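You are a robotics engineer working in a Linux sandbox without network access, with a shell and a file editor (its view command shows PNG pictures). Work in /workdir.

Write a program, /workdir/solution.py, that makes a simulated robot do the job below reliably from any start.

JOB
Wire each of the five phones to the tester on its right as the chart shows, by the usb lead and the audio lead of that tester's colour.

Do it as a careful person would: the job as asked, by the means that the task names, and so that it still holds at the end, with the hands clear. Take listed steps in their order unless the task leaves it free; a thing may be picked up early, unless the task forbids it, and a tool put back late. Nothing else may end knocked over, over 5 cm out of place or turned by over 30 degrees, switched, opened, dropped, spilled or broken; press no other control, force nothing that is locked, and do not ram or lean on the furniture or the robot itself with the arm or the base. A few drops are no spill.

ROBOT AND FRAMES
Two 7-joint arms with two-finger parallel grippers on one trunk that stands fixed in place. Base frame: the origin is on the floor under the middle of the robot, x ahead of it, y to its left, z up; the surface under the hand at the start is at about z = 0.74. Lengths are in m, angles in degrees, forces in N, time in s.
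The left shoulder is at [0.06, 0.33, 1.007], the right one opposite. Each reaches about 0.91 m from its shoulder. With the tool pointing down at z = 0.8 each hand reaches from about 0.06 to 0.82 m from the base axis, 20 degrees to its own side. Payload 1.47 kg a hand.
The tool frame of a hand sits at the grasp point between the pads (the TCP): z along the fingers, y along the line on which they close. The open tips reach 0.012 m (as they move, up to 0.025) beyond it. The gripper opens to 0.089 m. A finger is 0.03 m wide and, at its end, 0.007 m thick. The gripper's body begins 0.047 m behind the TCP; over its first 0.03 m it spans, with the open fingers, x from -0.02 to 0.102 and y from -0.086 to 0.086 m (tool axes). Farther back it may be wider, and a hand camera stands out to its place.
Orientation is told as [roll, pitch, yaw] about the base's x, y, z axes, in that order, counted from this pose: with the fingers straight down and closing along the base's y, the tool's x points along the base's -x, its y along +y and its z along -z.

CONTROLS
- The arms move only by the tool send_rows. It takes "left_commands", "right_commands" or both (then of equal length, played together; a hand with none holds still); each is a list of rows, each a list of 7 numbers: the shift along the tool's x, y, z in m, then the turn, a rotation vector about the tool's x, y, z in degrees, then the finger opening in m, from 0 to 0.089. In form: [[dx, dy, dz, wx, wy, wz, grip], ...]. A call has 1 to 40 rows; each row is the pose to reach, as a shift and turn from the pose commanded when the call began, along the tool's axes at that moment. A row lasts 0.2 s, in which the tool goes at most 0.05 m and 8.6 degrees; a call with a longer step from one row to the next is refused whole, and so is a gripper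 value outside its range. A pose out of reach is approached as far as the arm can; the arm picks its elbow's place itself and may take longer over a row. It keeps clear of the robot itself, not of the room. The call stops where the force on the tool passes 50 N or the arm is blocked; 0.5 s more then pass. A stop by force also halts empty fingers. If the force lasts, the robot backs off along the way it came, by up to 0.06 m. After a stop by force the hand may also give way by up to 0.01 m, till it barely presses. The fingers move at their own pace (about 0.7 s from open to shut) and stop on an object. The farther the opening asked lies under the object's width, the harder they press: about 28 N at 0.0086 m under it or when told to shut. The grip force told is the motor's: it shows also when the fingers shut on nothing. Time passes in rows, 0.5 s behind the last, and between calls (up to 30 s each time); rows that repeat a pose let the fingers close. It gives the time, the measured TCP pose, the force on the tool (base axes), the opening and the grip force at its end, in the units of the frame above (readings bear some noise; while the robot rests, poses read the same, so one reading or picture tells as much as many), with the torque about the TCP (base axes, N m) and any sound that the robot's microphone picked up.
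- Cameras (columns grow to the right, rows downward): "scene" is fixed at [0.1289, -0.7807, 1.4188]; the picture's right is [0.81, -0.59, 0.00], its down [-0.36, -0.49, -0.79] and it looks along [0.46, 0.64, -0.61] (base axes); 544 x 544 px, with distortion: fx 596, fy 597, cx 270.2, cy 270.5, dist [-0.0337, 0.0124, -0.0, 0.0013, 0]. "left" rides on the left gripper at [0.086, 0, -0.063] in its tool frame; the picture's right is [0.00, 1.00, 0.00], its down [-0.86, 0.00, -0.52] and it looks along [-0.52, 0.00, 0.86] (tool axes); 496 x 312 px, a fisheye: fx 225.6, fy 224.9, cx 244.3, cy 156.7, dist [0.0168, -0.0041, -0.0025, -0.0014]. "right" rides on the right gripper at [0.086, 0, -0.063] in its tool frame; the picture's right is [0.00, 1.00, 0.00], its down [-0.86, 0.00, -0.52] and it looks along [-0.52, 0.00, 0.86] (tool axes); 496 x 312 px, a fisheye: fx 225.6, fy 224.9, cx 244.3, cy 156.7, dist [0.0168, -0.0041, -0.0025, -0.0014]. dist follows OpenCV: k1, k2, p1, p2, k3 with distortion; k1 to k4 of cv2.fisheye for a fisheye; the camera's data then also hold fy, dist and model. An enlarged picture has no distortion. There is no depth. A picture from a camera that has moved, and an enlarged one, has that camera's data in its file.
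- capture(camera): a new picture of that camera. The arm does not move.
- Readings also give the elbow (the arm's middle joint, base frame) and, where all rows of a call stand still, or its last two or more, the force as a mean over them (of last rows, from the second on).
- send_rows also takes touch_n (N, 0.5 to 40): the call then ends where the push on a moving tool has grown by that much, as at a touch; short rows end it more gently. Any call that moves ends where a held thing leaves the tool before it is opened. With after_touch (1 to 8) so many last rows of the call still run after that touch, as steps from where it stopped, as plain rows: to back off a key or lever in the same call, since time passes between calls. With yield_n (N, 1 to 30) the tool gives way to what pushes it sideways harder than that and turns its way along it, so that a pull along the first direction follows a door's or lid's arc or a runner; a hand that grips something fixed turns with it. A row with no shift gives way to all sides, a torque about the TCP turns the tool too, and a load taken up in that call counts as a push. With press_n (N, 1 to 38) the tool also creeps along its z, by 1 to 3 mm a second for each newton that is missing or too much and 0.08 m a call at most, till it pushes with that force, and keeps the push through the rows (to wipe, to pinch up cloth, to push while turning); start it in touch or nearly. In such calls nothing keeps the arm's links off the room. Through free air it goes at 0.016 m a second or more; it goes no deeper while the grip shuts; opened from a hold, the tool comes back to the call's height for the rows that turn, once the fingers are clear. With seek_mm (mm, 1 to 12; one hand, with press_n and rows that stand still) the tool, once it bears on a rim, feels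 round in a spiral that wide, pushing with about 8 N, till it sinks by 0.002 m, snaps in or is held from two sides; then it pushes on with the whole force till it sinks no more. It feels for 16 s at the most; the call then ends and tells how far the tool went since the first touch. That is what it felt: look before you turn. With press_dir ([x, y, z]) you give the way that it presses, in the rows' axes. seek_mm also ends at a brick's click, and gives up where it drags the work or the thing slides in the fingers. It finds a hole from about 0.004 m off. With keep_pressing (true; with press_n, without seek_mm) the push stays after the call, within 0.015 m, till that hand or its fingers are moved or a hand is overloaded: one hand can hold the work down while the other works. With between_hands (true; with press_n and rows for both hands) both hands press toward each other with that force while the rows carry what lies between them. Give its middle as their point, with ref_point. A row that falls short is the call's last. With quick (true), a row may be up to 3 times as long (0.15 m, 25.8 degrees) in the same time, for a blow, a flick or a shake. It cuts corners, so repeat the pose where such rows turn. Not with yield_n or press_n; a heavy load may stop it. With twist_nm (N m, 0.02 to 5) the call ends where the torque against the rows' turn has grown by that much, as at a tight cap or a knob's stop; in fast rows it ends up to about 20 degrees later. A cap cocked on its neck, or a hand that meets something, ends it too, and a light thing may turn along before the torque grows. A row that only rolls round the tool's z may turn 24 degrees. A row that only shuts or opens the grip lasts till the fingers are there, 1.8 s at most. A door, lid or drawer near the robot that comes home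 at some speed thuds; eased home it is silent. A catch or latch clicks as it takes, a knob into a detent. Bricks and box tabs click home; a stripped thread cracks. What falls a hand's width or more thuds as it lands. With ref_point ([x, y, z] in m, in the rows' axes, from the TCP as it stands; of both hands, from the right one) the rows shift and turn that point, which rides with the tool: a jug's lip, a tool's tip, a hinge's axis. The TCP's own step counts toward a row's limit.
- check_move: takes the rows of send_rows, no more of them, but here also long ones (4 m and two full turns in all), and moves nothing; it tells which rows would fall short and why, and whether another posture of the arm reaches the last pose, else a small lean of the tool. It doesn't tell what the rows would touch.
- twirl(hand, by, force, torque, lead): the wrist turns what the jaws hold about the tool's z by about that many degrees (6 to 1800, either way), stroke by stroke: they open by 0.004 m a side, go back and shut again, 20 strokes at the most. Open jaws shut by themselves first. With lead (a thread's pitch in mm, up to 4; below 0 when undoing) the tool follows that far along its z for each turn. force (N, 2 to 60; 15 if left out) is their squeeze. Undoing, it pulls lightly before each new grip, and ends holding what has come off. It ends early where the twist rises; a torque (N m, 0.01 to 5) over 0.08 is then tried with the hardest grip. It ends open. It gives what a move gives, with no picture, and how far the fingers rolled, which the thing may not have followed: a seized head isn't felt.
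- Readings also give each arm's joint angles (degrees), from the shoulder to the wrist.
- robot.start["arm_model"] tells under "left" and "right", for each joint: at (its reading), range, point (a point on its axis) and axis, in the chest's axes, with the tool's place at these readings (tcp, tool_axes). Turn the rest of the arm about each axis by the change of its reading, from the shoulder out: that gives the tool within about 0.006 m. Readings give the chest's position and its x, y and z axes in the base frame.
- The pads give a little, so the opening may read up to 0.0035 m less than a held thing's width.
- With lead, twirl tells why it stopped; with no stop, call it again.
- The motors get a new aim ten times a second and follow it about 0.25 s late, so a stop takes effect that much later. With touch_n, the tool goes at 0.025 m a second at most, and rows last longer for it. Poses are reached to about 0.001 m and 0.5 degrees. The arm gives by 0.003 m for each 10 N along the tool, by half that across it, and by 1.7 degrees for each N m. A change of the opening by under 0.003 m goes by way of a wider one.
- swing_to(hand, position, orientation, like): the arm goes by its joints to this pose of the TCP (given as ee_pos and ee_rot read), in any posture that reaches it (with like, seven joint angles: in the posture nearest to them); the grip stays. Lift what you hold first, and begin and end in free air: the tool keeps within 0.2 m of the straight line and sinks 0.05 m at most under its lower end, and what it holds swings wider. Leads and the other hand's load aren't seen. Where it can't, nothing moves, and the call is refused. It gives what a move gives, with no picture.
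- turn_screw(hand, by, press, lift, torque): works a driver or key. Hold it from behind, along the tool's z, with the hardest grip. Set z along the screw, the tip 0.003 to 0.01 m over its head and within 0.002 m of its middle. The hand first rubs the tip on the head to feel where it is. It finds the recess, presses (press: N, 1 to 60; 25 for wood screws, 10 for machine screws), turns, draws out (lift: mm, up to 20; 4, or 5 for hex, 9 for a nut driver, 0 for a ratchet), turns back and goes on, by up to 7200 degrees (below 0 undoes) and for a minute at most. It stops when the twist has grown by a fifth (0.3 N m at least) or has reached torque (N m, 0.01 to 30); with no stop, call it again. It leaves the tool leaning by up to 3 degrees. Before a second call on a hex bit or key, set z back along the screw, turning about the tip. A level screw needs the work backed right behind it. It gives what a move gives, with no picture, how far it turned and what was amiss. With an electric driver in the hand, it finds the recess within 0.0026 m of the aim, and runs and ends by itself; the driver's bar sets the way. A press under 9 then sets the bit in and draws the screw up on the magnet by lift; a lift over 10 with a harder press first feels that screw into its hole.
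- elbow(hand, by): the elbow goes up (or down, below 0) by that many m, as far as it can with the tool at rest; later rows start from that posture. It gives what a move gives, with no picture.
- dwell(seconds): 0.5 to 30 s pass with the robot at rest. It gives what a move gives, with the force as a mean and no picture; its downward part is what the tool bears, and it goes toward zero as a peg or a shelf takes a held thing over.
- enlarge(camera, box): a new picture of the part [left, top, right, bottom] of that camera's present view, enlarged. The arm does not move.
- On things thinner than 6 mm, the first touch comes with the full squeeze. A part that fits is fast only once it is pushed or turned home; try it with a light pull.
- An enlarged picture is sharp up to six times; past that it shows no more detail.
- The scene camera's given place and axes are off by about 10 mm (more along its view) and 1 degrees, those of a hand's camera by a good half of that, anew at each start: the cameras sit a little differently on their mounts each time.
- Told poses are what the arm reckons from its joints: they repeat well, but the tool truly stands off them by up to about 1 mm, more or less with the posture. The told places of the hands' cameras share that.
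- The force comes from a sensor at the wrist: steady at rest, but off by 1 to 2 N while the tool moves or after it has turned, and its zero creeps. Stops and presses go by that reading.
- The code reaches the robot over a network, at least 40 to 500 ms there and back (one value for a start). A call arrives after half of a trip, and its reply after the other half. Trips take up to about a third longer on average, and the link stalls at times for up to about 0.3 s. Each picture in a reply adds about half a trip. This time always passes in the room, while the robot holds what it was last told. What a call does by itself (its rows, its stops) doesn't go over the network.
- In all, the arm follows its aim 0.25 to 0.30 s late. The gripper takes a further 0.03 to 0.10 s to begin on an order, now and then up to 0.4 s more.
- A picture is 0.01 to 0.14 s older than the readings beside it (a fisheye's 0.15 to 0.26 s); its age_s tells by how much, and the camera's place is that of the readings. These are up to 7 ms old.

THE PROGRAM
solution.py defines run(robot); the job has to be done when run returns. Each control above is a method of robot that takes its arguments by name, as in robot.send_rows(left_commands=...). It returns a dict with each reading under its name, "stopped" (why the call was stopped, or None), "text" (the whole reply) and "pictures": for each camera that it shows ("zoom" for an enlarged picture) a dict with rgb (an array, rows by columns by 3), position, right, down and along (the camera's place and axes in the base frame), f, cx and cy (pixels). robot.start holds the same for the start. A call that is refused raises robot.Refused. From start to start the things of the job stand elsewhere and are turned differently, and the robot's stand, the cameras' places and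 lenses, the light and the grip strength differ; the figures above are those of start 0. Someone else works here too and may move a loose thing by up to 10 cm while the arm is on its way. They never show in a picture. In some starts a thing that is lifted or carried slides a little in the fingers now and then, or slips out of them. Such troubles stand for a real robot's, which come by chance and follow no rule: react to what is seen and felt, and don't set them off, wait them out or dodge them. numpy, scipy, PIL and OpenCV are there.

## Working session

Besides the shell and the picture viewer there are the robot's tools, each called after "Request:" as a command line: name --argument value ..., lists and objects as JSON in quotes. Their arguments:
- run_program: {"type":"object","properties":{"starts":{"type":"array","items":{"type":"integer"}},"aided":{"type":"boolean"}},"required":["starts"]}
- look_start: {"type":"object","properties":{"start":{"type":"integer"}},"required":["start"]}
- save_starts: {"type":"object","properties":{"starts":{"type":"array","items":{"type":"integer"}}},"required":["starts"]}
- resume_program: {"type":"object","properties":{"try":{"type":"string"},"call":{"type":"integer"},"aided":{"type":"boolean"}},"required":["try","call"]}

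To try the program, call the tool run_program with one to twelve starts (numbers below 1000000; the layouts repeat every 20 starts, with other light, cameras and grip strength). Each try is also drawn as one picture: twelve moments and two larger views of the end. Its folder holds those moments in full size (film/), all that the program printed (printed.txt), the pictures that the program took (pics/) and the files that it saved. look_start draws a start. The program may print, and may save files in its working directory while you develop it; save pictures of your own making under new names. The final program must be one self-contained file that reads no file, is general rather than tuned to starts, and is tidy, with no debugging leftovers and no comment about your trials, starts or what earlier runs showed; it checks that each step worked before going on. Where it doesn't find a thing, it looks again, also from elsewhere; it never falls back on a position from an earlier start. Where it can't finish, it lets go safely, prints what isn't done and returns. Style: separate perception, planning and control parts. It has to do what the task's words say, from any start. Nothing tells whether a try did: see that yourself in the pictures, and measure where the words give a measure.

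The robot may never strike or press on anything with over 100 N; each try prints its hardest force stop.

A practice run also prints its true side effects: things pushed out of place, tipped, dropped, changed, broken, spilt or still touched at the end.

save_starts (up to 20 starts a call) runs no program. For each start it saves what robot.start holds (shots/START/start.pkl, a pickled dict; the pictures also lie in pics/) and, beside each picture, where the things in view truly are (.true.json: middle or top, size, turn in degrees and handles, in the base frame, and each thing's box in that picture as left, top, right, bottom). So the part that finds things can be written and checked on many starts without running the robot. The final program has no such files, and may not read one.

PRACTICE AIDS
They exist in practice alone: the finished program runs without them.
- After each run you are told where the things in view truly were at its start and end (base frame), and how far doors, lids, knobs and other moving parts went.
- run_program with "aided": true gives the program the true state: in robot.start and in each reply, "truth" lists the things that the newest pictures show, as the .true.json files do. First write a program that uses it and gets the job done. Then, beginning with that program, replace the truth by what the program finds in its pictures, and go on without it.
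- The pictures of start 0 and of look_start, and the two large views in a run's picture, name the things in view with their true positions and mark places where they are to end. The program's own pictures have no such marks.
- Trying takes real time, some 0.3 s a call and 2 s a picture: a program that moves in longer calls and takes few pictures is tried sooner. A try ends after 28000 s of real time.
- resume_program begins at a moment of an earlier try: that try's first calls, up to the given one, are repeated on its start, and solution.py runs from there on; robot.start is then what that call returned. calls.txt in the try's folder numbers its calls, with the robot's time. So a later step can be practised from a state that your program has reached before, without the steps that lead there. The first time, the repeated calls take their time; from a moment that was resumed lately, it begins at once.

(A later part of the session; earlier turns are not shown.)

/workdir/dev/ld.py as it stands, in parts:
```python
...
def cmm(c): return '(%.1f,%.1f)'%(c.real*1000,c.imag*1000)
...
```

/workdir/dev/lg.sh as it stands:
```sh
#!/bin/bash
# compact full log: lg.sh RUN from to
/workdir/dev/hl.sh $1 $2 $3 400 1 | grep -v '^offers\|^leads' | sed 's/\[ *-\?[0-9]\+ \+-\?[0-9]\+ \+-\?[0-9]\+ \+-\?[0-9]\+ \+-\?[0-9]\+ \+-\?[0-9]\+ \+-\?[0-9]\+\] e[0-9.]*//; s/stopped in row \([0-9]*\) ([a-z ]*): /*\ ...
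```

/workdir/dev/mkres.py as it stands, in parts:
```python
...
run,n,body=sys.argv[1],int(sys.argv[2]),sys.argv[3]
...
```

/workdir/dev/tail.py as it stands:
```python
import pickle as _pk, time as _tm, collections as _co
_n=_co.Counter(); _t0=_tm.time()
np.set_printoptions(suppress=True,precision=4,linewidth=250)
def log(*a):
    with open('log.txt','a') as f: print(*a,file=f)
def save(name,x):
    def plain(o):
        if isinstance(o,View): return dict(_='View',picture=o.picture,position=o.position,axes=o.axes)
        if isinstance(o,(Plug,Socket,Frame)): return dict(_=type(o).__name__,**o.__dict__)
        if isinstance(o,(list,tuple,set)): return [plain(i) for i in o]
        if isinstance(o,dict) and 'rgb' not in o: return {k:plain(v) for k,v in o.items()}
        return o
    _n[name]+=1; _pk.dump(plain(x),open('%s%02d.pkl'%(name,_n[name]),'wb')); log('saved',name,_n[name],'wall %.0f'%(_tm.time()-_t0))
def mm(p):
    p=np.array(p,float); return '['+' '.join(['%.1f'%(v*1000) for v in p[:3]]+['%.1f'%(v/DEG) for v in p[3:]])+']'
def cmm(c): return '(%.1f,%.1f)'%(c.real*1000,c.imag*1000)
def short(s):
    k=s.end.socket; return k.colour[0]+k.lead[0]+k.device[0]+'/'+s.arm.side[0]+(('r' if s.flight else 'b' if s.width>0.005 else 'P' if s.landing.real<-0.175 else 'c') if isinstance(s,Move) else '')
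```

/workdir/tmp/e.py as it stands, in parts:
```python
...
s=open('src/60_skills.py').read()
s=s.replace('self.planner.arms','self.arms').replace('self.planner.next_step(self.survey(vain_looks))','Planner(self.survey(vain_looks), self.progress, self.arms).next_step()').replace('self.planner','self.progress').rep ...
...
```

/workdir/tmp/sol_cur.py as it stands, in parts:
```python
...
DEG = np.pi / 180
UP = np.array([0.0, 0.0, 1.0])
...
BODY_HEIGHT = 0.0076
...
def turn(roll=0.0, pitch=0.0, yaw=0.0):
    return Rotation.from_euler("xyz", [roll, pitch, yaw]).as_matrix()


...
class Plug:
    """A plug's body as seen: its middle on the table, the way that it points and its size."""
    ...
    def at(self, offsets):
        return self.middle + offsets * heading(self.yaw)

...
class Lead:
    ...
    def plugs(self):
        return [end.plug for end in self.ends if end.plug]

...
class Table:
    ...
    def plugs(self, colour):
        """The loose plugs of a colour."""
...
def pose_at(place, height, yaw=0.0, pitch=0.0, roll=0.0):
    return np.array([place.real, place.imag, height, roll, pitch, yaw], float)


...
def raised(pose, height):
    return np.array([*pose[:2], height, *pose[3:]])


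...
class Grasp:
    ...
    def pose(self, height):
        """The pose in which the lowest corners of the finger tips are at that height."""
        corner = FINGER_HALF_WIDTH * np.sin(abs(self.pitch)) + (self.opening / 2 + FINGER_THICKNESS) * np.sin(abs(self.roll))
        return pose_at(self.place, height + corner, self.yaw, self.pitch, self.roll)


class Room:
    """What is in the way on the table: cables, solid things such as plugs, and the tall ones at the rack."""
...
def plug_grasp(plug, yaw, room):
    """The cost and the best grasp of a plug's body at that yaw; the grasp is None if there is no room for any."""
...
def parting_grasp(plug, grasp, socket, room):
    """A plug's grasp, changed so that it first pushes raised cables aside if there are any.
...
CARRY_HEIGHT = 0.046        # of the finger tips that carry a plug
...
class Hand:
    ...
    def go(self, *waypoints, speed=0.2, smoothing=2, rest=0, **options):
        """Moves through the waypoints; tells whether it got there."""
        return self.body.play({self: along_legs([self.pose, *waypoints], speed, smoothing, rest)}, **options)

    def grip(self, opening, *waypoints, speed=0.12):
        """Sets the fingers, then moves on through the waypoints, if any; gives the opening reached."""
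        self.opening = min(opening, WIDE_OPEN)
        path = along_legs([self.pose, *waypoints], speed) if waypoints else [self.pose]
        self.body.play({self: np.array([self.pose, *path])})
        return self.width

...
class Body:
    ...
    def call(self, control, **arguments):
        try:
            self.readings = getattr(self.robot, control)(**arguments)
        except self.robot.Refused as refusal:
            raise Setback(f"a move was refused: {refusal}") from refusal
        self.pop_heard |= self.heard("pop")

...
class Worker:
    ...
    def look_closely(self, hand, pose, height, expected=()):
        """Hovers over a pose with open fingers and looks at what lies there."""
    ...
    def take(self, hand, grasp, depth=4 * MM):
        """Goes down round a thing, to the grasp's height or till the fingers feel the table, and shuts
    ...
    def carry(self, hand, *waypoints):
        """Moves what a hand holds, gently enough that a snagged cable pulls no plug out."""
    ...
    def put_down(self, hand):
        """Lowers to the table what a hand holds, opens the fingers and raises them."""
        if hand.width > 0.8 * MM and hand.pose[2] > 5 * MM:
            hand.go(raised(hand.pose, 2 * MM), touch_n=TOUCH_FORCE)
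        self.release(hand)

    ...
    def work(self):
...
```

```bash
cd /workdir && cut -c1-200 runs/025_start92/log.txt; ls runs/025_start92 runs/025_start92/pics; cat dev/sh.py | head -30
```

```text
    r 451.5 9 [-127.5 -247.0 75.0 0.0 0.0 0.0] err [0.6 -0.1 0.0 0.2 -0.3 0.1] F [0.1 0.1 0.3] w 59.7 [ -47   38   65  112  -41   57 -142] e1.22   
    l 451.5 9 [-282.2 432.1 300.0 0.0 0.0 20.0] err [-0.3 0.5 -0.3 -0.1 -0.4 -0.1] F [ 0.5 -0.8 -0.4] w 88.7 [-113   51  126  118  -39   96 -140] e1.22   
saved close 1 wall 6
close (-122.7,-247.0) 0 26.0x7.7
    r 454.4 8 [-127.7 -247.0 8.0 0.0 0.0 0.5] err [0.1 -0.3 0.0 -0.2 0.3 -0.2] F [0.2 0.  0.4] w 24.4 [ -42   44   57  113  -49   52 -138] e1.20   
    r 455.7 3 [-127.7 -247.0 3.0 0.0 0.0 0.5] err [-0.3 -0.2 0.0 -0.2 0.3 -0.2] F [ 0.3 -0.1  0. ] w 24.4 [ -41   45   57  113  -50   51 -138] e1.19   
    r 457.3 2 [-127.7 -247.0 3.0 0.0 0.0 0.5] err [-0.3 -0.2 0.2 -0.2 0.3 -0.2] F [-0.1 -0.1  0. ] w 7.5 [ -41   45   57  113  -50   51 -138] e1.19   
    r 458.2 1 [-127.7 -247.0 7.0 0.0 0.0 0.5] err [-0.3 -0.3 -0.3 -0.2 0.2 -0.2] F [0.  0.1 0. ] w 7.5 [ -42   45   57  113  -49   51 -138] e1.20   
    r 461.6 13 [-75.0 -300.0 46.0 0.0 0.0 0.0] err [-39.9 38.3 -0.6 -0.2 0.3 0.1] F [-0.2 -0.3  0. ] w 7.5 [ -44   42   60  110  -45   56 -143] e1.21 stopped in row 7 (right hand): the force on the to
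runs/025_start92:
calls.txt
close01.pkl
film
film.png
log.txt
pics
printed.txt
solution.py

runs/025_start92/pics:
249_left.json
249_left.png
250_right.json
250_right.png
252_zoom.json
252_zoom.png
# usage: sh.py run name1 name2 ... [--cols n] [--size s]
import sys; sys.path.insert(0,'dev')
from ld import *
a=sys.argv[1:]; cols=4; size=380
if '--cols' in a: i=a.index('--cols'); cols=int(a[i+1]); del a[i:i+2]
if '--size' in a: i=a.index('--size'); size=int(a[i+1]); del a[i:i+2]
run=a[0]; ims=[]
for n in a[1:]:
    if 'start' in n: run=n; continue
    d=lp(f'runs/{run}/{n}.pkl'); v=d[0]
    for x in (v if isinstance(v,list) else [v]):
        im=x.rgb; s=size/max(im.shape[:2]); im=cv2.resize(im,None,fx=s,fy=s,interpolation=cv2.INTER_AREA)
        im=np.pad(im,((0,size+2-im.shape[0]),(0,size+2-im.shape[1]),(0,0)))
        cv2.putText(im,run[9:]+':'+n,(4,14),0,0.45,(255,0,255),1); ims.append(im)
while len(ims)%cols: ims.append(ims[0]*0)
cv2.imwrite('tmp/a.png',np.vstack([np.hstack(ims[i:i+cols]) for i in range(0,len(ims),cols)])[:,:,::-1])
```

```bash
cd /workdir && cat > dev/b_hang.py <<'EOF'
def trial(w,robot):
    global ROUNDS
    ROUNDS=4
    plans=[(0.2,0,0),(0.22,25,-35),(0.22,25,35),(0.22,25,0)]
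    def tip_over(hand,place,way):
        height,pitch,roll=plans.pop(0)
        w.carry(hand,raised(hand.pose,CARRY_HEIGHT),pose_at(place,height,0,pitch*DEG))
        w.body.call('dwell',seconds=2)
        robot.enlarge(camera='scene',box=[170,130,444,404])
        w.carry(hand,pose_at(place,CARRY_HEIGHT,0,0,roll*DEG))
        robot.enlarge(camera='scene',box=[170,130,444,404])
        w.put_down(hand)
    w.tip_over=tip_over
    w.progress.sockets=[s for s in w.progress.sockets if s.colour=='purple']
    w.work()
EOF
python3 dev/mkres.py 019_start92 14 dev/b_hang.py
```

```text
resume 019_start92 call ['213', '448.3', 's', 'send_rows']
```

Request:
resume_program --try "019_start92" --call 213

```text
start 92: the program ran to its end; ended at 595 s after 73 calls; force stops 0; side effects: none; picture: runs/026_start92/film.png
truly, at the start (base frame, m): red charging lead middle [0.534, 0.235, 0.745]; red small usb plug middle [0.633, 0.234, 0.744], turned -104.0 degrees; red wide usb plug middle [0.623, 0.193, 0.744], turned -104.0 degrees; red audio lead middle [0.46, 0.241, 0.742]; red audio plug middle [0.545, 0.3, 0.744], turned -67.0 degrees; red audio plug middle [0.56, 0.264, 0.744], turned -67.0 degrees; yellow charging lead middle [0.504, 0.317, 0.743]; yellow small usb plug middle [0.574, 0.389, 0.744], turned -57.0 degrees; yellow wide usb plug middle [0.596, 0.353, 0.744], turned -58.0 degrees; yellow audio lead middle [0.554, 0.03, 0.742]; yellow audio plug middle [0.651, 0.064, 0.744], turned -83.0 degrees; yellow audio plug middle [0.657, 0.023, 0.744], turned -83.0 degrees; green charging lead middle [0.541, -0.12, 0.742]; green small usb plug middle [0.638, -0.097, 0.744], turned -88.0 degrees; green wide usb plug middle [0.64,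 -0.139, 0.744], turned -88.0 degrees; green audio lead middle [0.503, 0.163, 0.742]
truly, at the end (base frame, m): red charging lead middle [0.534, 0.235, 0.745]; red small usb plug middle [0.633, 0.234, 0.744], turned -104.0 degrees; red wide usb plug middle [0.623, 0.193, 0.744], turned -104.0 degrees; red audio lead middle [0.46, 0.241, 0.742]; red audio plug middle [0.545, 0.3, 0.744], turned -67.0 degrees; red audio plug middle [0.56, 0.264, 0.744], turned -67.0 degrees; yellow charging lead middle [0.504, 0.317, 0.743]; yellow small usb plug middle [0.574, 0.389, 0.744], turned -57.0 degrees; yellow wide usb plug middle [0.596, 0.353, 0.744], turned -58.0 degrees; yellow audio lead middle [0.554, 0.03, 0.742]; yellow audio plug middle [0.651, 0.064, 0.744], turned -83.0 degrees; yellow audio plug middle [0.657, 0.023, 0.744], turned -83.0 degrees; green charging lead middle [0.541, -0.12, 0.742]; green small usb plug middle [0.638, -0.096, 0.744], turned -90.0 degrees; green wide usb plug middle [0.64, -0.139, 0.744], turned -88.0 degrees; green audio lead middle [0.503, 0.163, 0.742]
```

```bash
cd /workdir && grep -v "^    " runs/026_start92/log.txt | cut -c1-200; ls runs/026_start92 runs/026_start92/pics
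```

```text
saved survey 1 wall 6
leads [('pu', [('(-123.8,-247.4)', 0)])]
offers pup/r:-18.5
saved close 1 wall 10
close pup/r was (-123.8,-247.4) 0 [('(-122.4,-247.0)', 1, '26.1x7.6 m0.14')]
grasp open 25.6 0.003 [1. 0.] PART 0
SETBACK pup/r the plug lay on its side
saved survey 2 wall 50
leads [('pu', [('(-75.9,-289.6)', -6)])]
offers pup/r:-16.0
saved close 2 wall 54
close pup/r was (-75.9,-289.6) -6 [('(-74.7,-289.0)', -6, '26.0x7.7 m0.14')]
grasp open 24.8 None [-6.  0.] 
SETBACK pup/r the plug lay on its side
saved survey 3 wall 97
leads [('pu', [('(-74.9,-291.7)', -11)])]
offers pup/rb:-16.0 pup/r:-12.0
saved close 3 wall 100
move pup/rb grasp (-80.7,-290.5) -11 open 21.2 None shift (0.5,0.5) landing (-75.0,-292.0)
saved survey 4 wall 117
leads [('pu', [('(-78.2,-292.1)', -8)])]
offers pup/r:-20.0
saved close 4 wall 121
close pup/r was (-78.2,-292.1) -8 [('(-77.2,-291.4)', -8, '25.7x7.6 m0.14')]
grasp open 24.8 None [-8.  0.] 
SETBACK pup/r the plug lay on its side
runs/026_start92:
calls.txt
close01.pkl
close02.pkl
close03.pkl
close04.pkl
film
film.png
log.txt
pics
printed.txt
solution.py
survey01.pkl
survey02.pkl
survey03.pkl
survey04.pkl

runs/026_start92/pics:
249_left.json
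249_left.png
250_right.json
250_right.png
252_zoom.json
252_zoom.png
253_zoom.json
253_zoom.png
254_zoom.json
254_zoom.png
255_zoom.json
255_zoom.png
257_zoom.json
257_zoom.png
268_zoom.json
268_zoom.png
270_zoom.json
270_zoom.png
274_zoom.json
274_zoom.png
275_zoom.json
275_zoom.png
276_zoom.json
276_zoom.png
277_zoom.json
277_zoom.png
279_zoom.json
279_zoom.png
287_zoom.json
287_zoom.png
289_zoom.json
289_zoom.png
294_zoom.json
294_zoom.png
295_zoom.json
295_zoom.png
296_zoom.json
296_zoom.png
297_zoom.json
297_zoom.png
299_zoom.json
299_zoom.png
308_zoom.json
308_zoom.png
309_zoom.json
309_zoom.png
310_zoom.json
310_zoom.png
311_zoom.json
311_zoom.png
314_zoom.json
314_zoom.png
321_zoom.json
321_zoom.png
324_zoom.json
324_zoom.png
```

```bash
cd /workdir && python3 dev/sv.py 026:92 @-0.3,0.15 1-4 && python3 - <<'EOF'
import cv2,numpy as np
a=cv2.imread('tmp/a.png')
ims=[cv2.resize(cv2.imread(f'runs/026_start92/pics/{n}_zoom.png'),(320,320),interpolation=cv2.INTER_AREA) for n in (268,270,287,289,321,324)]
b=np.hstack(ims); a=cv2.resize(a,None,fx=1.6,fy=1.6)
a=np.pad(a,((0,0),(0,b.shape[1]-a.shape[1]),(0,0)))
cv2.imwrite('tmp/a.png',np.vstack([a,b]))
EOF
grep "^    r" runs/026_start92/log.txt | cut -c1-130 | sed -n 8,32p
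```

```text
    r 465.6 2 [-127.4 -247.0 3.0 0.0 0.0 0.6] err [0.6 -0.1 -0.2 0.2 -0.2 -0.2] F [ 0.   0.2 -0.1] w 7.5 [ -41   44   56  113  -49
    r 466.6 1 [-127.4 -247.0 7.0 0.0 0.0 0.6] err [0.4 -0.5 0.0 0.2 -0.2 -0.2] F [ 0.1 -0.1 -0.2] w 7.5 [ -41   44   56  113  -48 
    r 475.7 22 [-80.0 -288.0 200.0 0.0 0.0 0.0] err [-0.3 -0.1 0.3 -0.1 0.2 -0.1] F [-0.1  0.   0.1] w 7.5 [ -46   36   68   92  -
    r 485.9 17 [-80.0 -288.0 46.0 0.0 0.0 0.0] err [0.1 -0.0 0.1 -0.1 0.2 -0.1] F [0.1 0.3 0.1] w 7.5 [ -42   46   58  102  -45   
    r 489.1 3 [-80.0 -288.0 2.0 0.0 0.0 0.0] err [0.2 -0.9 0.6 -0.1 0.2 -0.1] F [-0.1  0.2  0.5] w 7.5 [ -40   50   54  102  -50  
    r 491.4 6 [-79.8 -288.9 75.0 -0.1 0.2 -0.1] err [0.0 -0.0 -0.2 0.0 -0.3 0.0] F [-0.1  0.1 -0.2] w 12.5 [ -44   44   60  101  -
    r 493.9 9 [-140.0 -240.0 280.0 0.0 15.0 0.0] err [-1.3 -0.0 -0.4 0.2 -0.4 -0.1] F [-0.1  1.  -0.2] w 88.7 [ -34   36   68   73
    r 498.8 9 [-81.6 -289.0 75.0 0.0 0.0 -6.2] err [-0.2 -0.2 -0.1 -0.1 0.0 0.1] F [ 0.1 -0.2  0.3] w 60.0 [ -44   43   60  102  -
    r 501.6 8 [-79.7 -288.6 8.0 0.0 0.0 -5.5] err [-0.2 0.0 0.0 -0.2 0.1 -0.1] F [0.  0.  0.3] w 24.9 [ -40   49   53  102  -48   
    r 503.9 7 [-79.7 -288.6 -4.0 0.0 0.0 -5.5] err [0.3 -0.1 2.9 -0.2 0.0 -0.1] F [ 0.1 -0.1  0.5] w 24.9 [ -39   50   52  102  -4
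    r 505.3 2 [-79.4 -288.7 -1.1 -0.2 0.0 -5.7] err [0.0 0.0 -0.1 0.0 0.0 0.0] F [0.  0.3 0.3] w 7.5 [ -39   50   52  102  -48   5
    r 506.4 2 [-79.4 -288.7 7.0 -0.2 0.0 -5.7] err [-0.3 0.3 -0.5 0.0 0.1 0.0] F [0.  0.3 0.1] w 7.5 [ -39   49   53  102  -48   5
    r 515.6 24 [-80.0 -288.0 220.0 0.0 25.0 0.0] err [-1.1 -0.0 -4.5 0.0 -0.6 -0.2] F [ 0.8  1.  -1.2] w 7.5 [  -4   62   43   22 
    r 526.7 21 [-80.0 -288.0 46.0 -35.0 0.0 0.0] err [1.8 0.4 -5.1 0.1 -0.6 -0.1] F [-0.7 -0.3  1. ] w 7.5 [ -12   46   40   91  -
    r 529.7 3 [-80.0 -288.0 2.0 -35.0 0.0 0.0] err [1.6 -0.2 2.2 0.1 -0.6 -0.1] F [-0.1 -0.3  1. ] w 7.5 [ -10   50   38   91  -63
    r 531.6 5 [-78.4 -288.2 75.0 -34.9 -0.6 -0.1] err [-0.6 0.1 -0.3 0.1 0.0 0.0] F [ 0.2 -0.4 -0.1] w 12.5 [ -12   43   41   91  
    r 534.1 9 [-140.0 -240.0 280.0 0.0 15.0 0.0] err [-0.2 1.1 0.2 -0.2 -0.1 -0.1] F [ 0.4 -0.1 -0.5] w 88.4 [ -29   32   58   72 
    r 539.1 9 [-80.7 -290.5 75.0 0.0 0.0 -11.4] err [-0.4 0.2 -0.8 0.1 0.3 -0.2] F [ 0.3 -0.8  0.4] w 59.7 [ -37   37   50  102  -
    r 541.8 8 [-80.2 -290.0 8.0 0.0 0.0 -11.4] err [0.5 -0.2 0.2 0.1 -0.3 0.2] F [ 0.6 -0.9 -0.1] w 21.5 [ -34   43   44  104  -39
    r 544.0 12 [-80.2 -290.0 -14.0 0.0 0.0 -11.4] err [1.0 -0.5 13.2 0.1 -0.3 0.2] F [ 0.  -0.2  0.6] w 21.5 [ -33   44   44  104 
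    r 545.4 2 [-79.3 -290.5 -0.8 0.1 -0.3 -11.2] err [0.0 0.0 0.0 0.0 0.0 0.0] F [-0.1 -0.3  0.2] w 7.5 [ -33   44   44  104  -40 
    r 546.5 2 [-79.3 -290.5 7.0 0.1 -0.3 -11.2] err [-0.3 0.2 -0.4 0.0 0.0 0.0] F [ 0.2 -0.1  0.2] w 7.5 [ -34   43   44  104  -39
    r 549.3 7 [-80.9 -292.0 46.0 0.0 0.0 0.0] err [-0.6 0.2 0.0 0.1 0.2 -0.1] F [ 0.1  0.1 -0.6] w 7.5 [ -37   40   49  103  -37  
    r 551.8 3 [-80.9 -292.0 2.0 0.0 0.0 0.0] err [-0.1 0.9 -0.2 0.1 0.1 -0.2] F [-0.3  0.2  0.3] w 7.5 [ -34   44   45  104  -40  
    r 553.9 6 [-80.9 -292.0 75.0 0.0 0.0 0.0] err [-0.4 0.6 -0.4 0.1 0.2 -0.2] F [-0.3  0.2 -0.3] w 12.5 [ -38   37   51  102  -34
```

View /workdir/tmp/a.png

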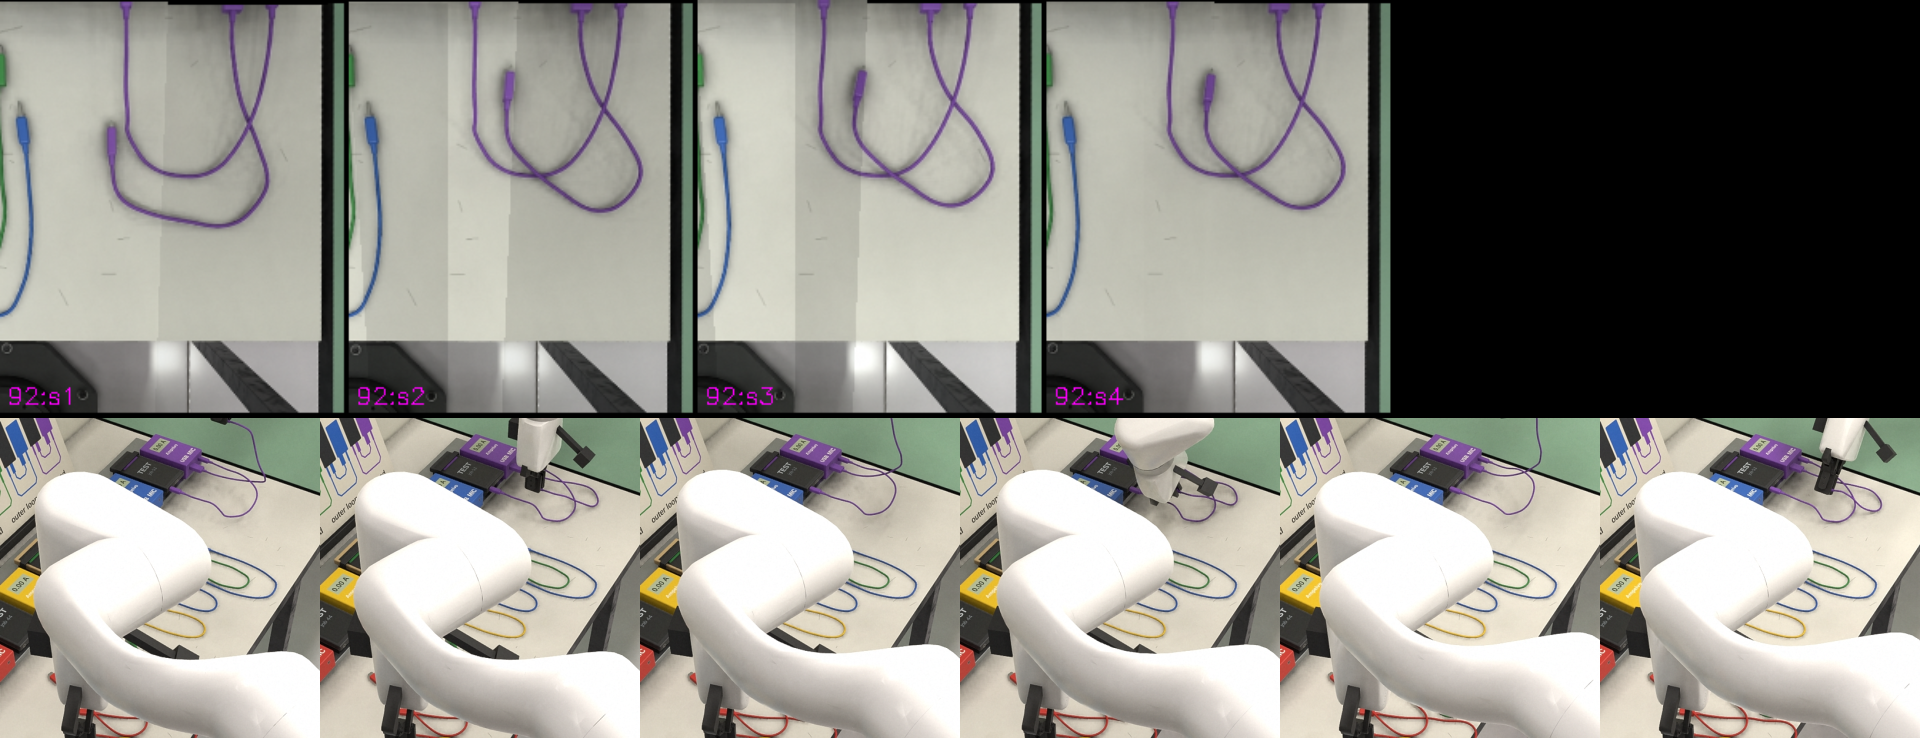

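```bash
cd /workdir && cat > dev/b_sleeve.py <<'EOF'
def trial(w,robot):
    hand=w.body.hands['right']; plug=Plug('purple',-0.1225-0.247j,0.0,0.026,0.0076)
    def see(plug):
        t=w.look_closely(hand,pose_at(plug.middle-0.005,0,0),BODY_HEIGHT/2,[plug])
        plug=min(t.plugs('purple'),key=lambda p:abs(p.middle-plug.middle))
        log('close',cmm(plug.middle),round(plug.yaw/DEG),'%.1fx%.1f'%(plug.length*1e3,plug.width*1e3)); return plug,t
    plug,t=see(plug); room=Room(t,w.progress.seated)
    socket=next(s for s in w.progress.open_sockets if s.colour=='purple')
    grasp=parting_grasp(plug,plug_grasp(plug,plug.yaw,room)[1],socket,room); w.take(hand,grasp)
    goal=-0.065-0.3j
    w.carry(hand,raised(hand.pose,0.046),pose_at(goal,0.046)); w.put_down(hand)
    plug,t=see(replace(plug,middle=goal+0.005,yaw=0))
    for r0,r1 in [(25,-45),(-25,45),(0,0),(0,-45),(0,45)]:
        place=plug.at(-plug.length/2-0.016)
        hand.opening=0.02
        hand.go(pose_at(place,0.05,plug.yaw,0,r0*DEG),pose_at(place,0.025,plug.yaw,0,r0*DEG),speed=0.08,rest=1)
        hand.grip(0.014)
        hand.go(pose_at(place,-0.004,plug.yaw,0,r0*DEG),speed=0.01,smoothing=1,touch_n=3)
        width=hand.grip(0.0); log('width',width)
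        robot.capture(camera='right')
        hand.go(raised(hand.pose,0.012),pose_at(place,0.014,plug.yaw,0,r1*DEG),speed=0.03,rest=1)
        hand.go(raised(hand.pose,-0.004),speed=0.01,smoothing=1,touch_n=3)
        robot.capture(camera='right')
        hand.grip(hand.width+0.005); 
        robot.capture(camera='right')
        axis=turn(*hand.pose[3:])@UP
        hand.go(np.append(hand.pose[:3]+0.03*axis,hand.pose[3:]),speed=0.03)
        hand.go(pose_at(place,0.075))
        plug,t=see(plug)
EOF
python3 dev/mkres.py 019_start92 14 dev/b_sleeve.py
```

```text
resume 019_start92 call ['213', '448.3', 's', 'send_rows']
```

Request:
resume_program --try "019_start92" --call 213

```text
start 92: the program ran to its end; ended at 588 s after 87 calls; force stops 0; side effects: none; picture: runs/027_start92/film.png
truly, at the start (base frame, m): red charging lead middle [0.534, 0.235, 0.745]; red small usb plug middle [0.633, 0.234, 0.744], turned -104.0 degrees; red wide usb plug middle [0.623, 0.193, 0.744], turned -104.0 degrees; red audio lead middle [0.46, 0.241, 0.742]; red audio plug middle [0.545, 0.3, 0.744], turned -67.0 degrees; red audio plug middle [0.56, 0.264, 0.744], turned -67.0 degrees; yellow charging lead middle [0.504, 0.317, 0.743]; yellow small usb plug middle [0.574, 0.389, 0.744], turned -57.0 degrees; yellow wide usb plug middle [0.596, 0.353, 0.744], turned -58.0 degrees; yellow audio lead middle [0.554, 0.03, 0.742]; yellow audio plug middle [0.651, 0.064, 0.744], turned -83.0 degrees; yellow audio plug middle [0.657, 0.023, 0.744], turned -83.0 degrees; green charging lead middle [0.541, -0.12, 0.742]; green small usb plug middle [0.638, -0.097, 0.744], turned -88.0 degrees; green wide usb plug middle [0.64, -0.139, 0.744], turned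 -88.0 degrees; green audio lead middle [0.503, 0.163, 0.742]
truly, at the end (base frame, m): red charging lead middle [0.534, 0.235, 0.745]; red small usb plug middle [0.633, 0.234, 0.744], turned -104.0 degrees; red wide usb plug middle [0.623, 0.193, 0.744], turned -104.0 degrees; red audio lead middle [0.46, 0.241, 0.742]; red audio plug middle [0.545, 0.3, 0.744], turned -67.0 degrees; red audio plug middle [0.56, 0.264, 0.744], turned -67.0 degrees; yellow charging lead middle [0.504, 0.317, 0.743]; yellow small usb plug middle [0.574, 0.389, 0.744], turned -57.0 degrees; yellow wide usb plug middle [0.596, 0.353, 0.744], turned -58.0 degrees; yellow audio lead middle [0.554, 0.03, 0.742]; yellow audio plug middle [0.651, 0.064, 0.744], turned -83.0 degrees; yellow audio plug middle [0.657, 0.023, 0.744], turned -83.0 degrees; green charging lead middle [0.541, -0.12, 0.742]; green small usb plug middle [0.638, -0.096, 0.744], turned -90.0 degrees; green wide usb plug middle [0.64, -0.139, 0.744], turned -88.0 degrees; green audio lead middle [0.503, 0.163, 0.742]
```

```bash
cd /workdir && grep -v "^    " runs/027_start92/log.txt | cut -c1-200; ls runs/027_start92/pics | grep png | tr '\n' ' '
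```

```text
saved close 1 wall 5
close (-122.7,-247.0) 0 26.0x7.7
saved close 2 wall 32
close (-60.3,-301.3) -10 25.8x8.0
width 0.0075
saved close 3 wall 61
close (-61.9,-301.3) -23 25.8x8.0
width 0.0075
saved close 4 wall 94
close (-60.4,-299.2) -24 26.2x7.0
width 0.0075
saved close 5 wall 112
close (-60.9,-298.7) -24 26.2x7.3
width 0.0075
saved close 6 wall 137
close (-62.0,-297.8) -31 25.6x8.1
width 0.0075
saved close 7 wall 166
close (-60.9,-298.0) -30 26.1x7.0
249_left.png 250_right.png 252_zoom.png 266_zoom.png 271_right.png 274_right.png 276_right.png 281_zoom.png 286_right.png 289_right.png 291_right.png 296_zoom.png 301_right.png 304_right.png 306_right.png 310_zoom.png 316_right.png 319_right.png 321_right.png 325_zoom.png 330_right.png 334_right.png 336_right.png 340_zoom.png 
```

```bash
cd /workdir && python3 - <<'EOF'
import cv2,numpy as np
rows=[]
for ns in [(271,274,276,281),(286,289,291,296),(301,304,306,310)]:
    ims=[cv2.resize(cv2.imread(f'runs/027_start92/pics/{n}_right.png')[90:260,160:330],(380,380),interpolation=cv2.INTER_CUBIC) for n in ns[:3]]
    ims.append(cv2.resize(cv2.imread(f'runs/027_start92/pics/{ns[3]}_zoom.png'),(380,380),interpolation=cv2.INTER_AREA))
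    rows.append(np.hstack(ims))
cv2.imwrite('tmp/a.png',np.vstack(rows))
EOF
grep "^    r" runs/027_start92/log.txt | cut -c1-130 | sed -n 12,26p
```

```text
    r 474.5 6 [-65.0 -300.0 75.0 0.0 0.0 0.0] err [-0.5 -0.1 0.7 0.0 -0.3 -0.1] F [-0.3 -0.1  0.1] w 12.5 [ -42   45   58   98  -4
    r 476.0 4 [-65.0 -300.0 75.0 0.0 0.0 0.0] err [-0.7 -0.1 0.3 0.0 -0.3 -0.1] F [ 0.1 -0.2  0.3] w 60.0 [ -42   45   58   98  -4
    r 478.6 7 [-88.8 -296.2 25.0 25.0 0.0 -10.1] err [-0.3 -0.6 0.2 -0.2 0.3 -0.1] F [ 0.1 -0.6  0.6] w 20.0 [ -60   55   63  110 
    r 479.9 2 [-88.8 -296.2 25.0 25.0 0.0 -10.1] err [-0.1 -0.4 0.7 0.0 0.1 -0.0] F [ 0.3 -0.5  0.5] w 13.9 [ -61   55   63  111  
    r 483.2 15 [-88.8 -296.2 -4.0 25.0 0.0 -10.1] err [0.7 -0.5 8.2 0.0 0.1 -0.0] F [-0.2 -0.4  0.1] w 13.9 [ -59   57   61  110  
    r 484.6 2 [-88.1 -296.7 4.2 25.0 0.1 -10.2] err [-0.3 -0.2 0.0 0.0 0.0 0.0] F [ 0.  -0.1 -0.1] w 7.5 [ -59   57   61  110  -35
    r 488.2 13 [-88.8 -296.2 14.0 -45.0 0.0 -10.1] err [-0.6 0.2 0.5 -0.1 0.0 -0.2] F [-0.7  1.1  0.5] w 7.5 [   0   55   31   79 
    r 490.4 10 [-88.8 -296.2 -4.0 -45.0 0.0 -10.1] err [-0.7 0.5 9.8 -0.1 0.1 -0.3] F [0.1 0.2 0.4] w 7.5 [   0   56   31   79  -5
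    r 492.1 2 [-89.5 -295.7 5.8 -45.1 0.1 -10.5] err [0.3 -0.3 1.5 0.0 -0.1 0.0] F [-0.7 -0.2  2.9] w 11.9 [   0   56   31   78  -
    r 494.5 7 [-85.6 -274.8 27.0 -45.1 0.1 -10.5] err [-0.7 -0.2 -0.3 0.0 0.0 0.0] F [-0.1  0.2  0.1] w 12.5 [   3   56   31   75 
    r 496.7 7 [-88.8 -296.2 75.0 0.0 0.0 0.0] err [-0.1 0.0 0.1 0.0 -0.3 0.3] F [ 0.2 -0.3 -0.7] w 12.5 [ -42   37   55  105  -36 
    r 498.2 4 [-65.3 -301.3 75.0 0.0 0.0 0.0] err [0.0 -0.7 -0.4 0.1 -0.1 0.3] F [ 0.8 -0.3 -1.2] w 60.0 [ -39   41   52   98  -37
    r 501.0 8 [-88.4 -289.9 25.0 -25.0 0.0 -23.3] err [-0.0 0.4 0.1 -0.1 -0.1 0.1] F [ 0.  -0.1  0.7] w 20.0 [ -13   48   36   86 
    r 502.3 2 [-88.4 -289.9 25.0 -25.0 0.0 -23.3] err [-0.0 0.5 0.5 0.0 -0.1 -0.2] F [0.1 0.  0.3] w 13.9 [ -13   48   36   86  -4
    r 505.8 15 [-88.4 -289.9 -4.0 -25.0 0.0 -23.3] err [0.1 0.2 8.3 -0.1 -0.1 -0.2] F [ 0.1 -0.3  0.9] w 13.9 [ -12   50   35   86
```

View /workdir/tmp/a.png

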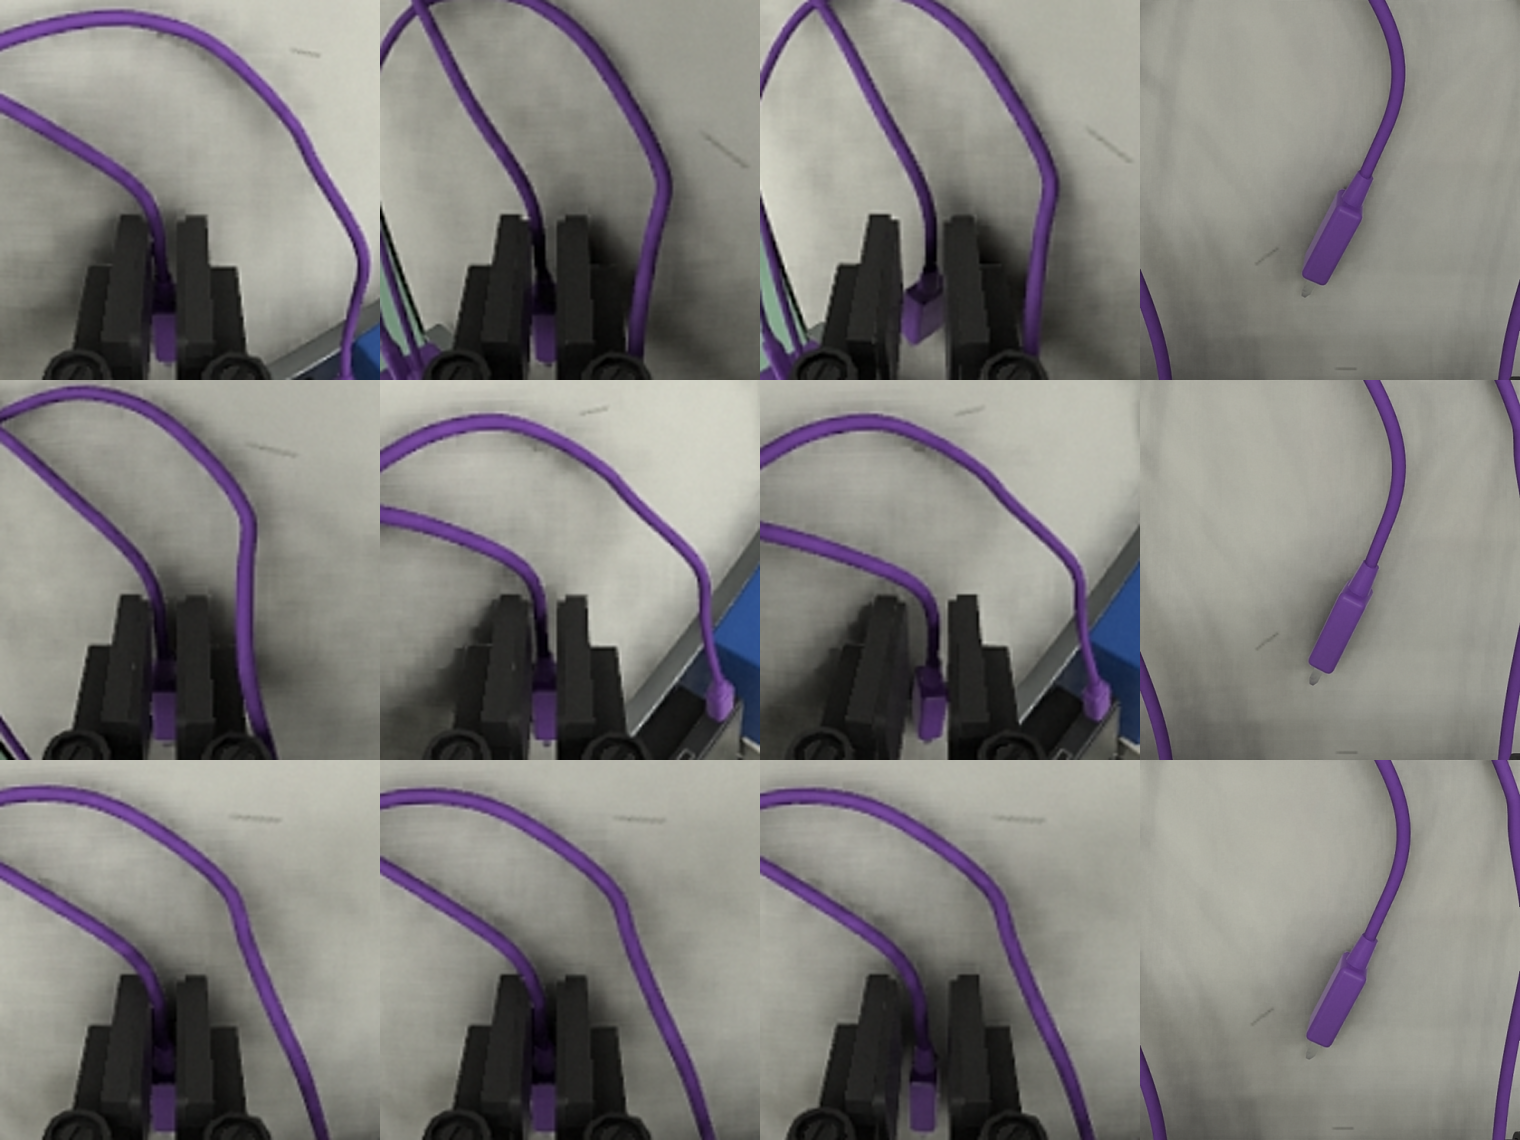

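```bash
cd /workdir && for r in 017_start59 019_start96 013_start23; do python3 dev/an.py $r | cut -c1-1500; done; grep -c "on its side" runs/01[5-9]*/log.txt | grep -v ":0"
```

```text
== 017_start59: yup/lP bat/rP put/r pup/r pat/r pap/r but/r yap/rP gat/r gap/l rut/lP yap/l [s13 -3 yat/r PUSH-F[-2.7] !NOTIN] yut/l rat/l rap/l yup/l gut/rb bap/r bat/r [s21 7 gut/r !MISS] [s22 -3 bup/r !NOROOM] [s23 11 yat/lc !GONE] [s24 12 gut/l DROOP19 PUSH-F[-12.7] SEEK-F[-11.5] !NOTIN] [s25 13 rut/lP] [s26 6 yat/lc !CAUGHT] [s27 8 yat/lc !CAUGHT] [s28 -6 yat/l DROOP6] [s29 15 gut/lb] [s30 16 bup/lc] [s31 13 bup/r] [s32 14 gut/lb] [s33 13 gut/r] [s34 16 rup/lc !MISS] [s35 16 rut/lc !MISS] [s36 18 rut/lc] [s37 9 rup/l PUSH-F[-3.0] !NOTIN] [s38 22 rup/lc] [s39 20 rup/lr] [s40 0 rut/l !MISS] rup/l [s42 -1 rut/l !SIDE] [s43 2 rut/l !GONE] [s44 22 rut/lc !CAUGHT] [s45 6 rut/l !SIDE] [s46 22 gup/rc !CAUGHT] [s47 24 gup/lc !CAUGHT] [s48 25 gup/lc !CAUGHT] [s49 22 gup/rc !CAUGHT] [s50 -3 gup/r !NOROOM] [s51 -2 gup/l !NOROOM] [s52 1 gup/r !NOROOM] [s53 2 gup/l !NOROOM] [s54 NONE] [s55 NONE] [s56 NONE]
== 019_start96: [s1 9 yup/lr] rat/l~0 rap/l [s4 10 bat/rP] pup/r put/r pap/rr [s8 5 pat/r !GONE] pap/r pat/rb pat/r~0 [s12 12 gup/rr] bup/rr [s14 9 bup/rr] but/r bup/r [s17 11 yap/lr] gap/rr gap/r gat/r gup/rr gut/r gup/r~4 bap/r bat/r [s26 16 yap/lr] [s27 13 yup/rr] rup/lr rut/l rup/l [s31 8 yap/rr] yap/l [s33 -17 yat/r p-18 !CAUGHT] [s34 -14 yat/r p-18 !MISS] yat/r~-3 yup/l [s37 -18 yut/r p4 !SIDE] [s38 -20 yut/l p-15 !HIGH] [s39 -14 yut/l p-1 DROOP20 PUSH-F[-11.8] SEEK-F[-11.2] !NOTIN] [s40 -14 yut/r p17 PUSH-F[1.3]]
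== 013_start23: put/r pup/r pat/r pap/r but/r bup/r gup/r gut/r rat/l rap/l rup/l rut/l gat/r gap/l yut/r [s16 5 yup/lc !CAUGHT] yup/lc [s18 -4 yup/l PUSH-F[-4.7] SEEK-T[0.0]] [s19 5 yap/l !CAUGHT] [s20 4 yap/r PUSH-F[-1.4]] bat/rb bat/r [s23 14 yat/lc !GONE] [s24 10 yat/lc !CAUGHT] [s25 12 yat/lc !CAUGHT] [s26 10 yat/lc] [s27 -2 yat/r PUSH-F[-0.8] PUSH-F[-3.6] PUSH-F[-6.1] !NOTIN] [s28 -4 yat/l PUSH-F[-1.7]] [s29 16 bap/rc] [s30 -1 bap/r !CAUGHT] [s31 13 bap/rc] [s32 -2 bap/r !CAUGHT] [s33 2 bap/r !HIGH] [s34 5 bap/r GAPS red audio None audio 2.9 wide 6.4 small None PUSH-F[-0.6] GAPS red audio None audio 0.9 wide 9.0 small None PUSH-F[-6.9] GAPS red audio None wide 6.8 small None PUSH-F[-6.5] GAPS yellow small None wide 1.5 audio None audio 1.9 PUSH-F[-1.0] PUSH-F[-1.9] GAPS yellow small None wide 0.2 audio None audio 1.1 GAPS yellow small None audio None GAPS green wide 1.3 small -1.2 audio 0.3 audio 6.0 PUSH-F[-0.2] GAPS green wide -0.2 audio 5.2 GAPS green audio 5.9 GAPS blue wide 4.1 small 0.3 audio 0.7 audio 0.5 PUSH-F[1.1] GAPS blue wide 1.5] [s35 4 rut/l !SIDE] [s36 1 rut/r !CAUGHT] [s37 4 rut/l !SIDE] rat/lc [s39 5 gap/lc !GONE] rut/lb [s41 0 rut/l !SIDE] [s42 1 rut/r !CAUGHT] [s43 -4 rat/l PUSH-F[-12.9] SEEK-F[-5.5] PUSH-F[-6.3]] gap/lc [s45 10 gap/lc !GONE] [s46 10 rup/lb !GONE] [s47 11 yap/lc] yup/l yap/l [s50 12 gap/lc !CAUGHT] [s51 13 rup/lr !GONE] [s52 13 rup/lr !GONE] [s53 14 rup/lc !GONE] [s54 13 rup/lr !GONE] [s55 15 rup/lb !GONE] [s56 17 gap/lc !CAUGHT] [s5
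runs/017_start59/log.txt:2
runs/019_start92/log.txt:4
runs/019_start96/log.txt:1
```

```bash
cd /workdir && grep -n -A12 "def tip_over" src_v6/60_skills.py; grep -n "tip_over" src_v6/60_skills.py; grep -n "^move" runs/019_start92/log.txt | head -5;  dev/lg.sh 019_start92 6 7 | cut -c1-200 | head -30; python3 dev/sh.py 019_start92 close06 --size 700 --cols 1
```

```text
267:    def tip_over(self, hand, place, attempt):
268-        """Lets a plug that is held on its side down aslant, so that it comes to lie flat."""
269-        aslant = pose_at(place, 0.032, hand.sign * 5 * DEG, roll=(-1) ** attempt * 40 * DEG)
270-        self.carry(hand, raised(hand.pose, CARRY_HEIGHT), raised(aslant, CARRY_HEIGHT), aslant)
271-        hand.grip(0.025, pose_at(place, HOVER_HEIGHT))
272-
273-    def aim(self, hand, socket, reach):
274-        """Looks at a held plug and its socket; gives the pose at which it will be home and level,
275-        or None if it is not in the fingers as it should be."""
276-        pitch = hand.pose[4]
277-        hand.pose = hand.measured_pose()
278-        front = hand.pose[:3] + reach
279-        view = hand.look_at([*above(under(front) + lattice([-0.04], [-0.015, 0.015]), front[2]), socket.point + 0.014 * UP])
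258:            self.tip_over(hand, step.refuge, self.progress.records[socket.key].steps)
267:    def tip_over(self, hand, place, attempt):
34:move bap/rr grasp (-266.9,-320.1) -110 open 16.0 None shift (-1.0,-1.0) landing (-120.0,-136.0)
50:move pup/rr grasp (-278.0,-206.4) -127 open 15.8 None shift (-1.5,0.0) landing (-80.0,-352.0)
66:move pap/rr grasp (-197.4,-283.4) -70 open 15.2 None shift (0.0,-0.5) landing (-80.0,-260.0)
128:move pup/rr grasp (-237.0,-352.7) -98 open 13.0 None shift (-0.5,-1.0) landing (-95.0,-292.0)
235:move pup/rb grasp (-131.1,-261.9) -27 open 18.5 0.003 shift (0.0,-0.5) landing (-120.0,-248.0)
[s6]
    r 259.2 16 [-237.0 -352.7 75.0 0.0 0.0 -97.8] err [-0.6 -0.3 0.7 0.0 -0.2 -0.1] F [-1.7 -0.8  4.4] w 59.7    
close06 move pup/rr grasp (-237.0,-352.7) -98 open 13.0 None shift (-0.5,-1.0) landing (-95.0,-292.0)
    r 261.9 8 [-237.5 -353.7 8.0 0.0 0.0 -97.8] err [0.5 -0.2 -0.1 -0.1 -0.1 0.1] F [-1.7 -1.2  4.3] w 12.5    
    r 264.1 12 [-237.5 -353.7 -14.0 0.0 0.0 -97.8] err [0.2 -0.3 13.0 -0.1 -0.1 0.0] F [0.3 0.  0.6] w 12.5  *7 touch
    r 265.4 2 [-237.3 -354.0 -1.0 -0.1 -0.1 -97.8] err [-0.1 -0.0 -0.1 0.0 0.0 0.0] F [ 0.1 -0.1 -0.1] w 2.9    
    r 266.6 2 [-237.3 -354.0 7.0 -0.1 -0.1 -97.8] err [-0.2 -0.5 -0.3 0.1 0.0 0.0] F [-0.4 -0.7 -0.5] w 2.9    
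    r 279.1 31 [-85.8 -347.5 220.0 0.0 0.0 -97.8] err [-0.1 -1.2 -0.1 -0.1 -0.1 0.0] F [ 0.3  0.2 -0.5] w 2.9    
    r 283.2 17 [-248.0 -292.0 12.0 0.0 0.0 -90.0] err [-0.8 0.2 -0.3 -0.1 0.0 0.0] F [ 0.2  0.2 -0.6] w 2.9    
    r 284.4 2 [-248.0 -292.0 2.0 0.0 0.0 -90.0] err [-0.3 -0.1 0.3 -0.1 0.0 0.0] F [ 0.   0.  -0.2] w 2.9    
    r 286.5 6 [-248.0 -292.0 75.0 0.0 0.0 -90.0] err [0.1 -0.2 0.3 0.0 0.0 0.1] F [-0.5  0.2  0.1] w 7.5    
[s7]
    r 300.6 14 [-151.8 -260.9 75.0 0.0 0.0 -82.3] err [-0.3 1.3 0.3 -0.1 0.2 0.2] F [ 0.1 -0.3 -0.3] w 60.0    
close07 close pup/r was (-151.0,-266.9) -82 [('(-151.8,-269.4)', -83, '25.7x8.9 m0.23')]
grasp open 18.5 None [-83.   0.] PART -18
    r 302.8 5 [-170.3 -266.4 50.0 0.0 0.0 -83.1] err [1.0 0.3 0.1 0.1 -0.2 0.1] F [ 0.1 -0.1 -0.3] w 0.0    
    r 305.1 8 [-170.3 -266.4 10.1 0.0 0.0 -83.1] err [0.3 -0.1 -0.4 0.1 -0.2 0.1] F [ 0.2  0.2 -0.1] w 0.0    
    r 307.0 4 [-152.4 -264.3 10.1 0.0 0.0 -83.1] err [-0.3 -0.7 0.9 0.2 -0.2 0.1] F [ 0.8 -0.3  1.5] w 0.0  *4 touch
    r 308.3 2 [-152.7 -264.9 11.0 0.2 -0.2 -83.1] err [0.4 0.4 0.2 0.1 -0.1 0.0] F [ 0.6 -0.1  3.1] w 19.1    
    r 309.9 8 [-152.4 -264.3 -4.0 0.0 0.0 -83.1] err [2.8 0.3 13.4 0.8 -0.4 0.2] F [-0.2  0.4  0.1] w 18.8  *4 touch
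SETBACK pup/r the fingers did not get down to the table
    r 311.3 3 [-149.5 -264.0 75.0 0.8 -0.4 -83.0] err [-0.3 0.4 -0.1 0.1 0.0 0.0] F [-0.5  0.5 -0.4] w 18.8    
```

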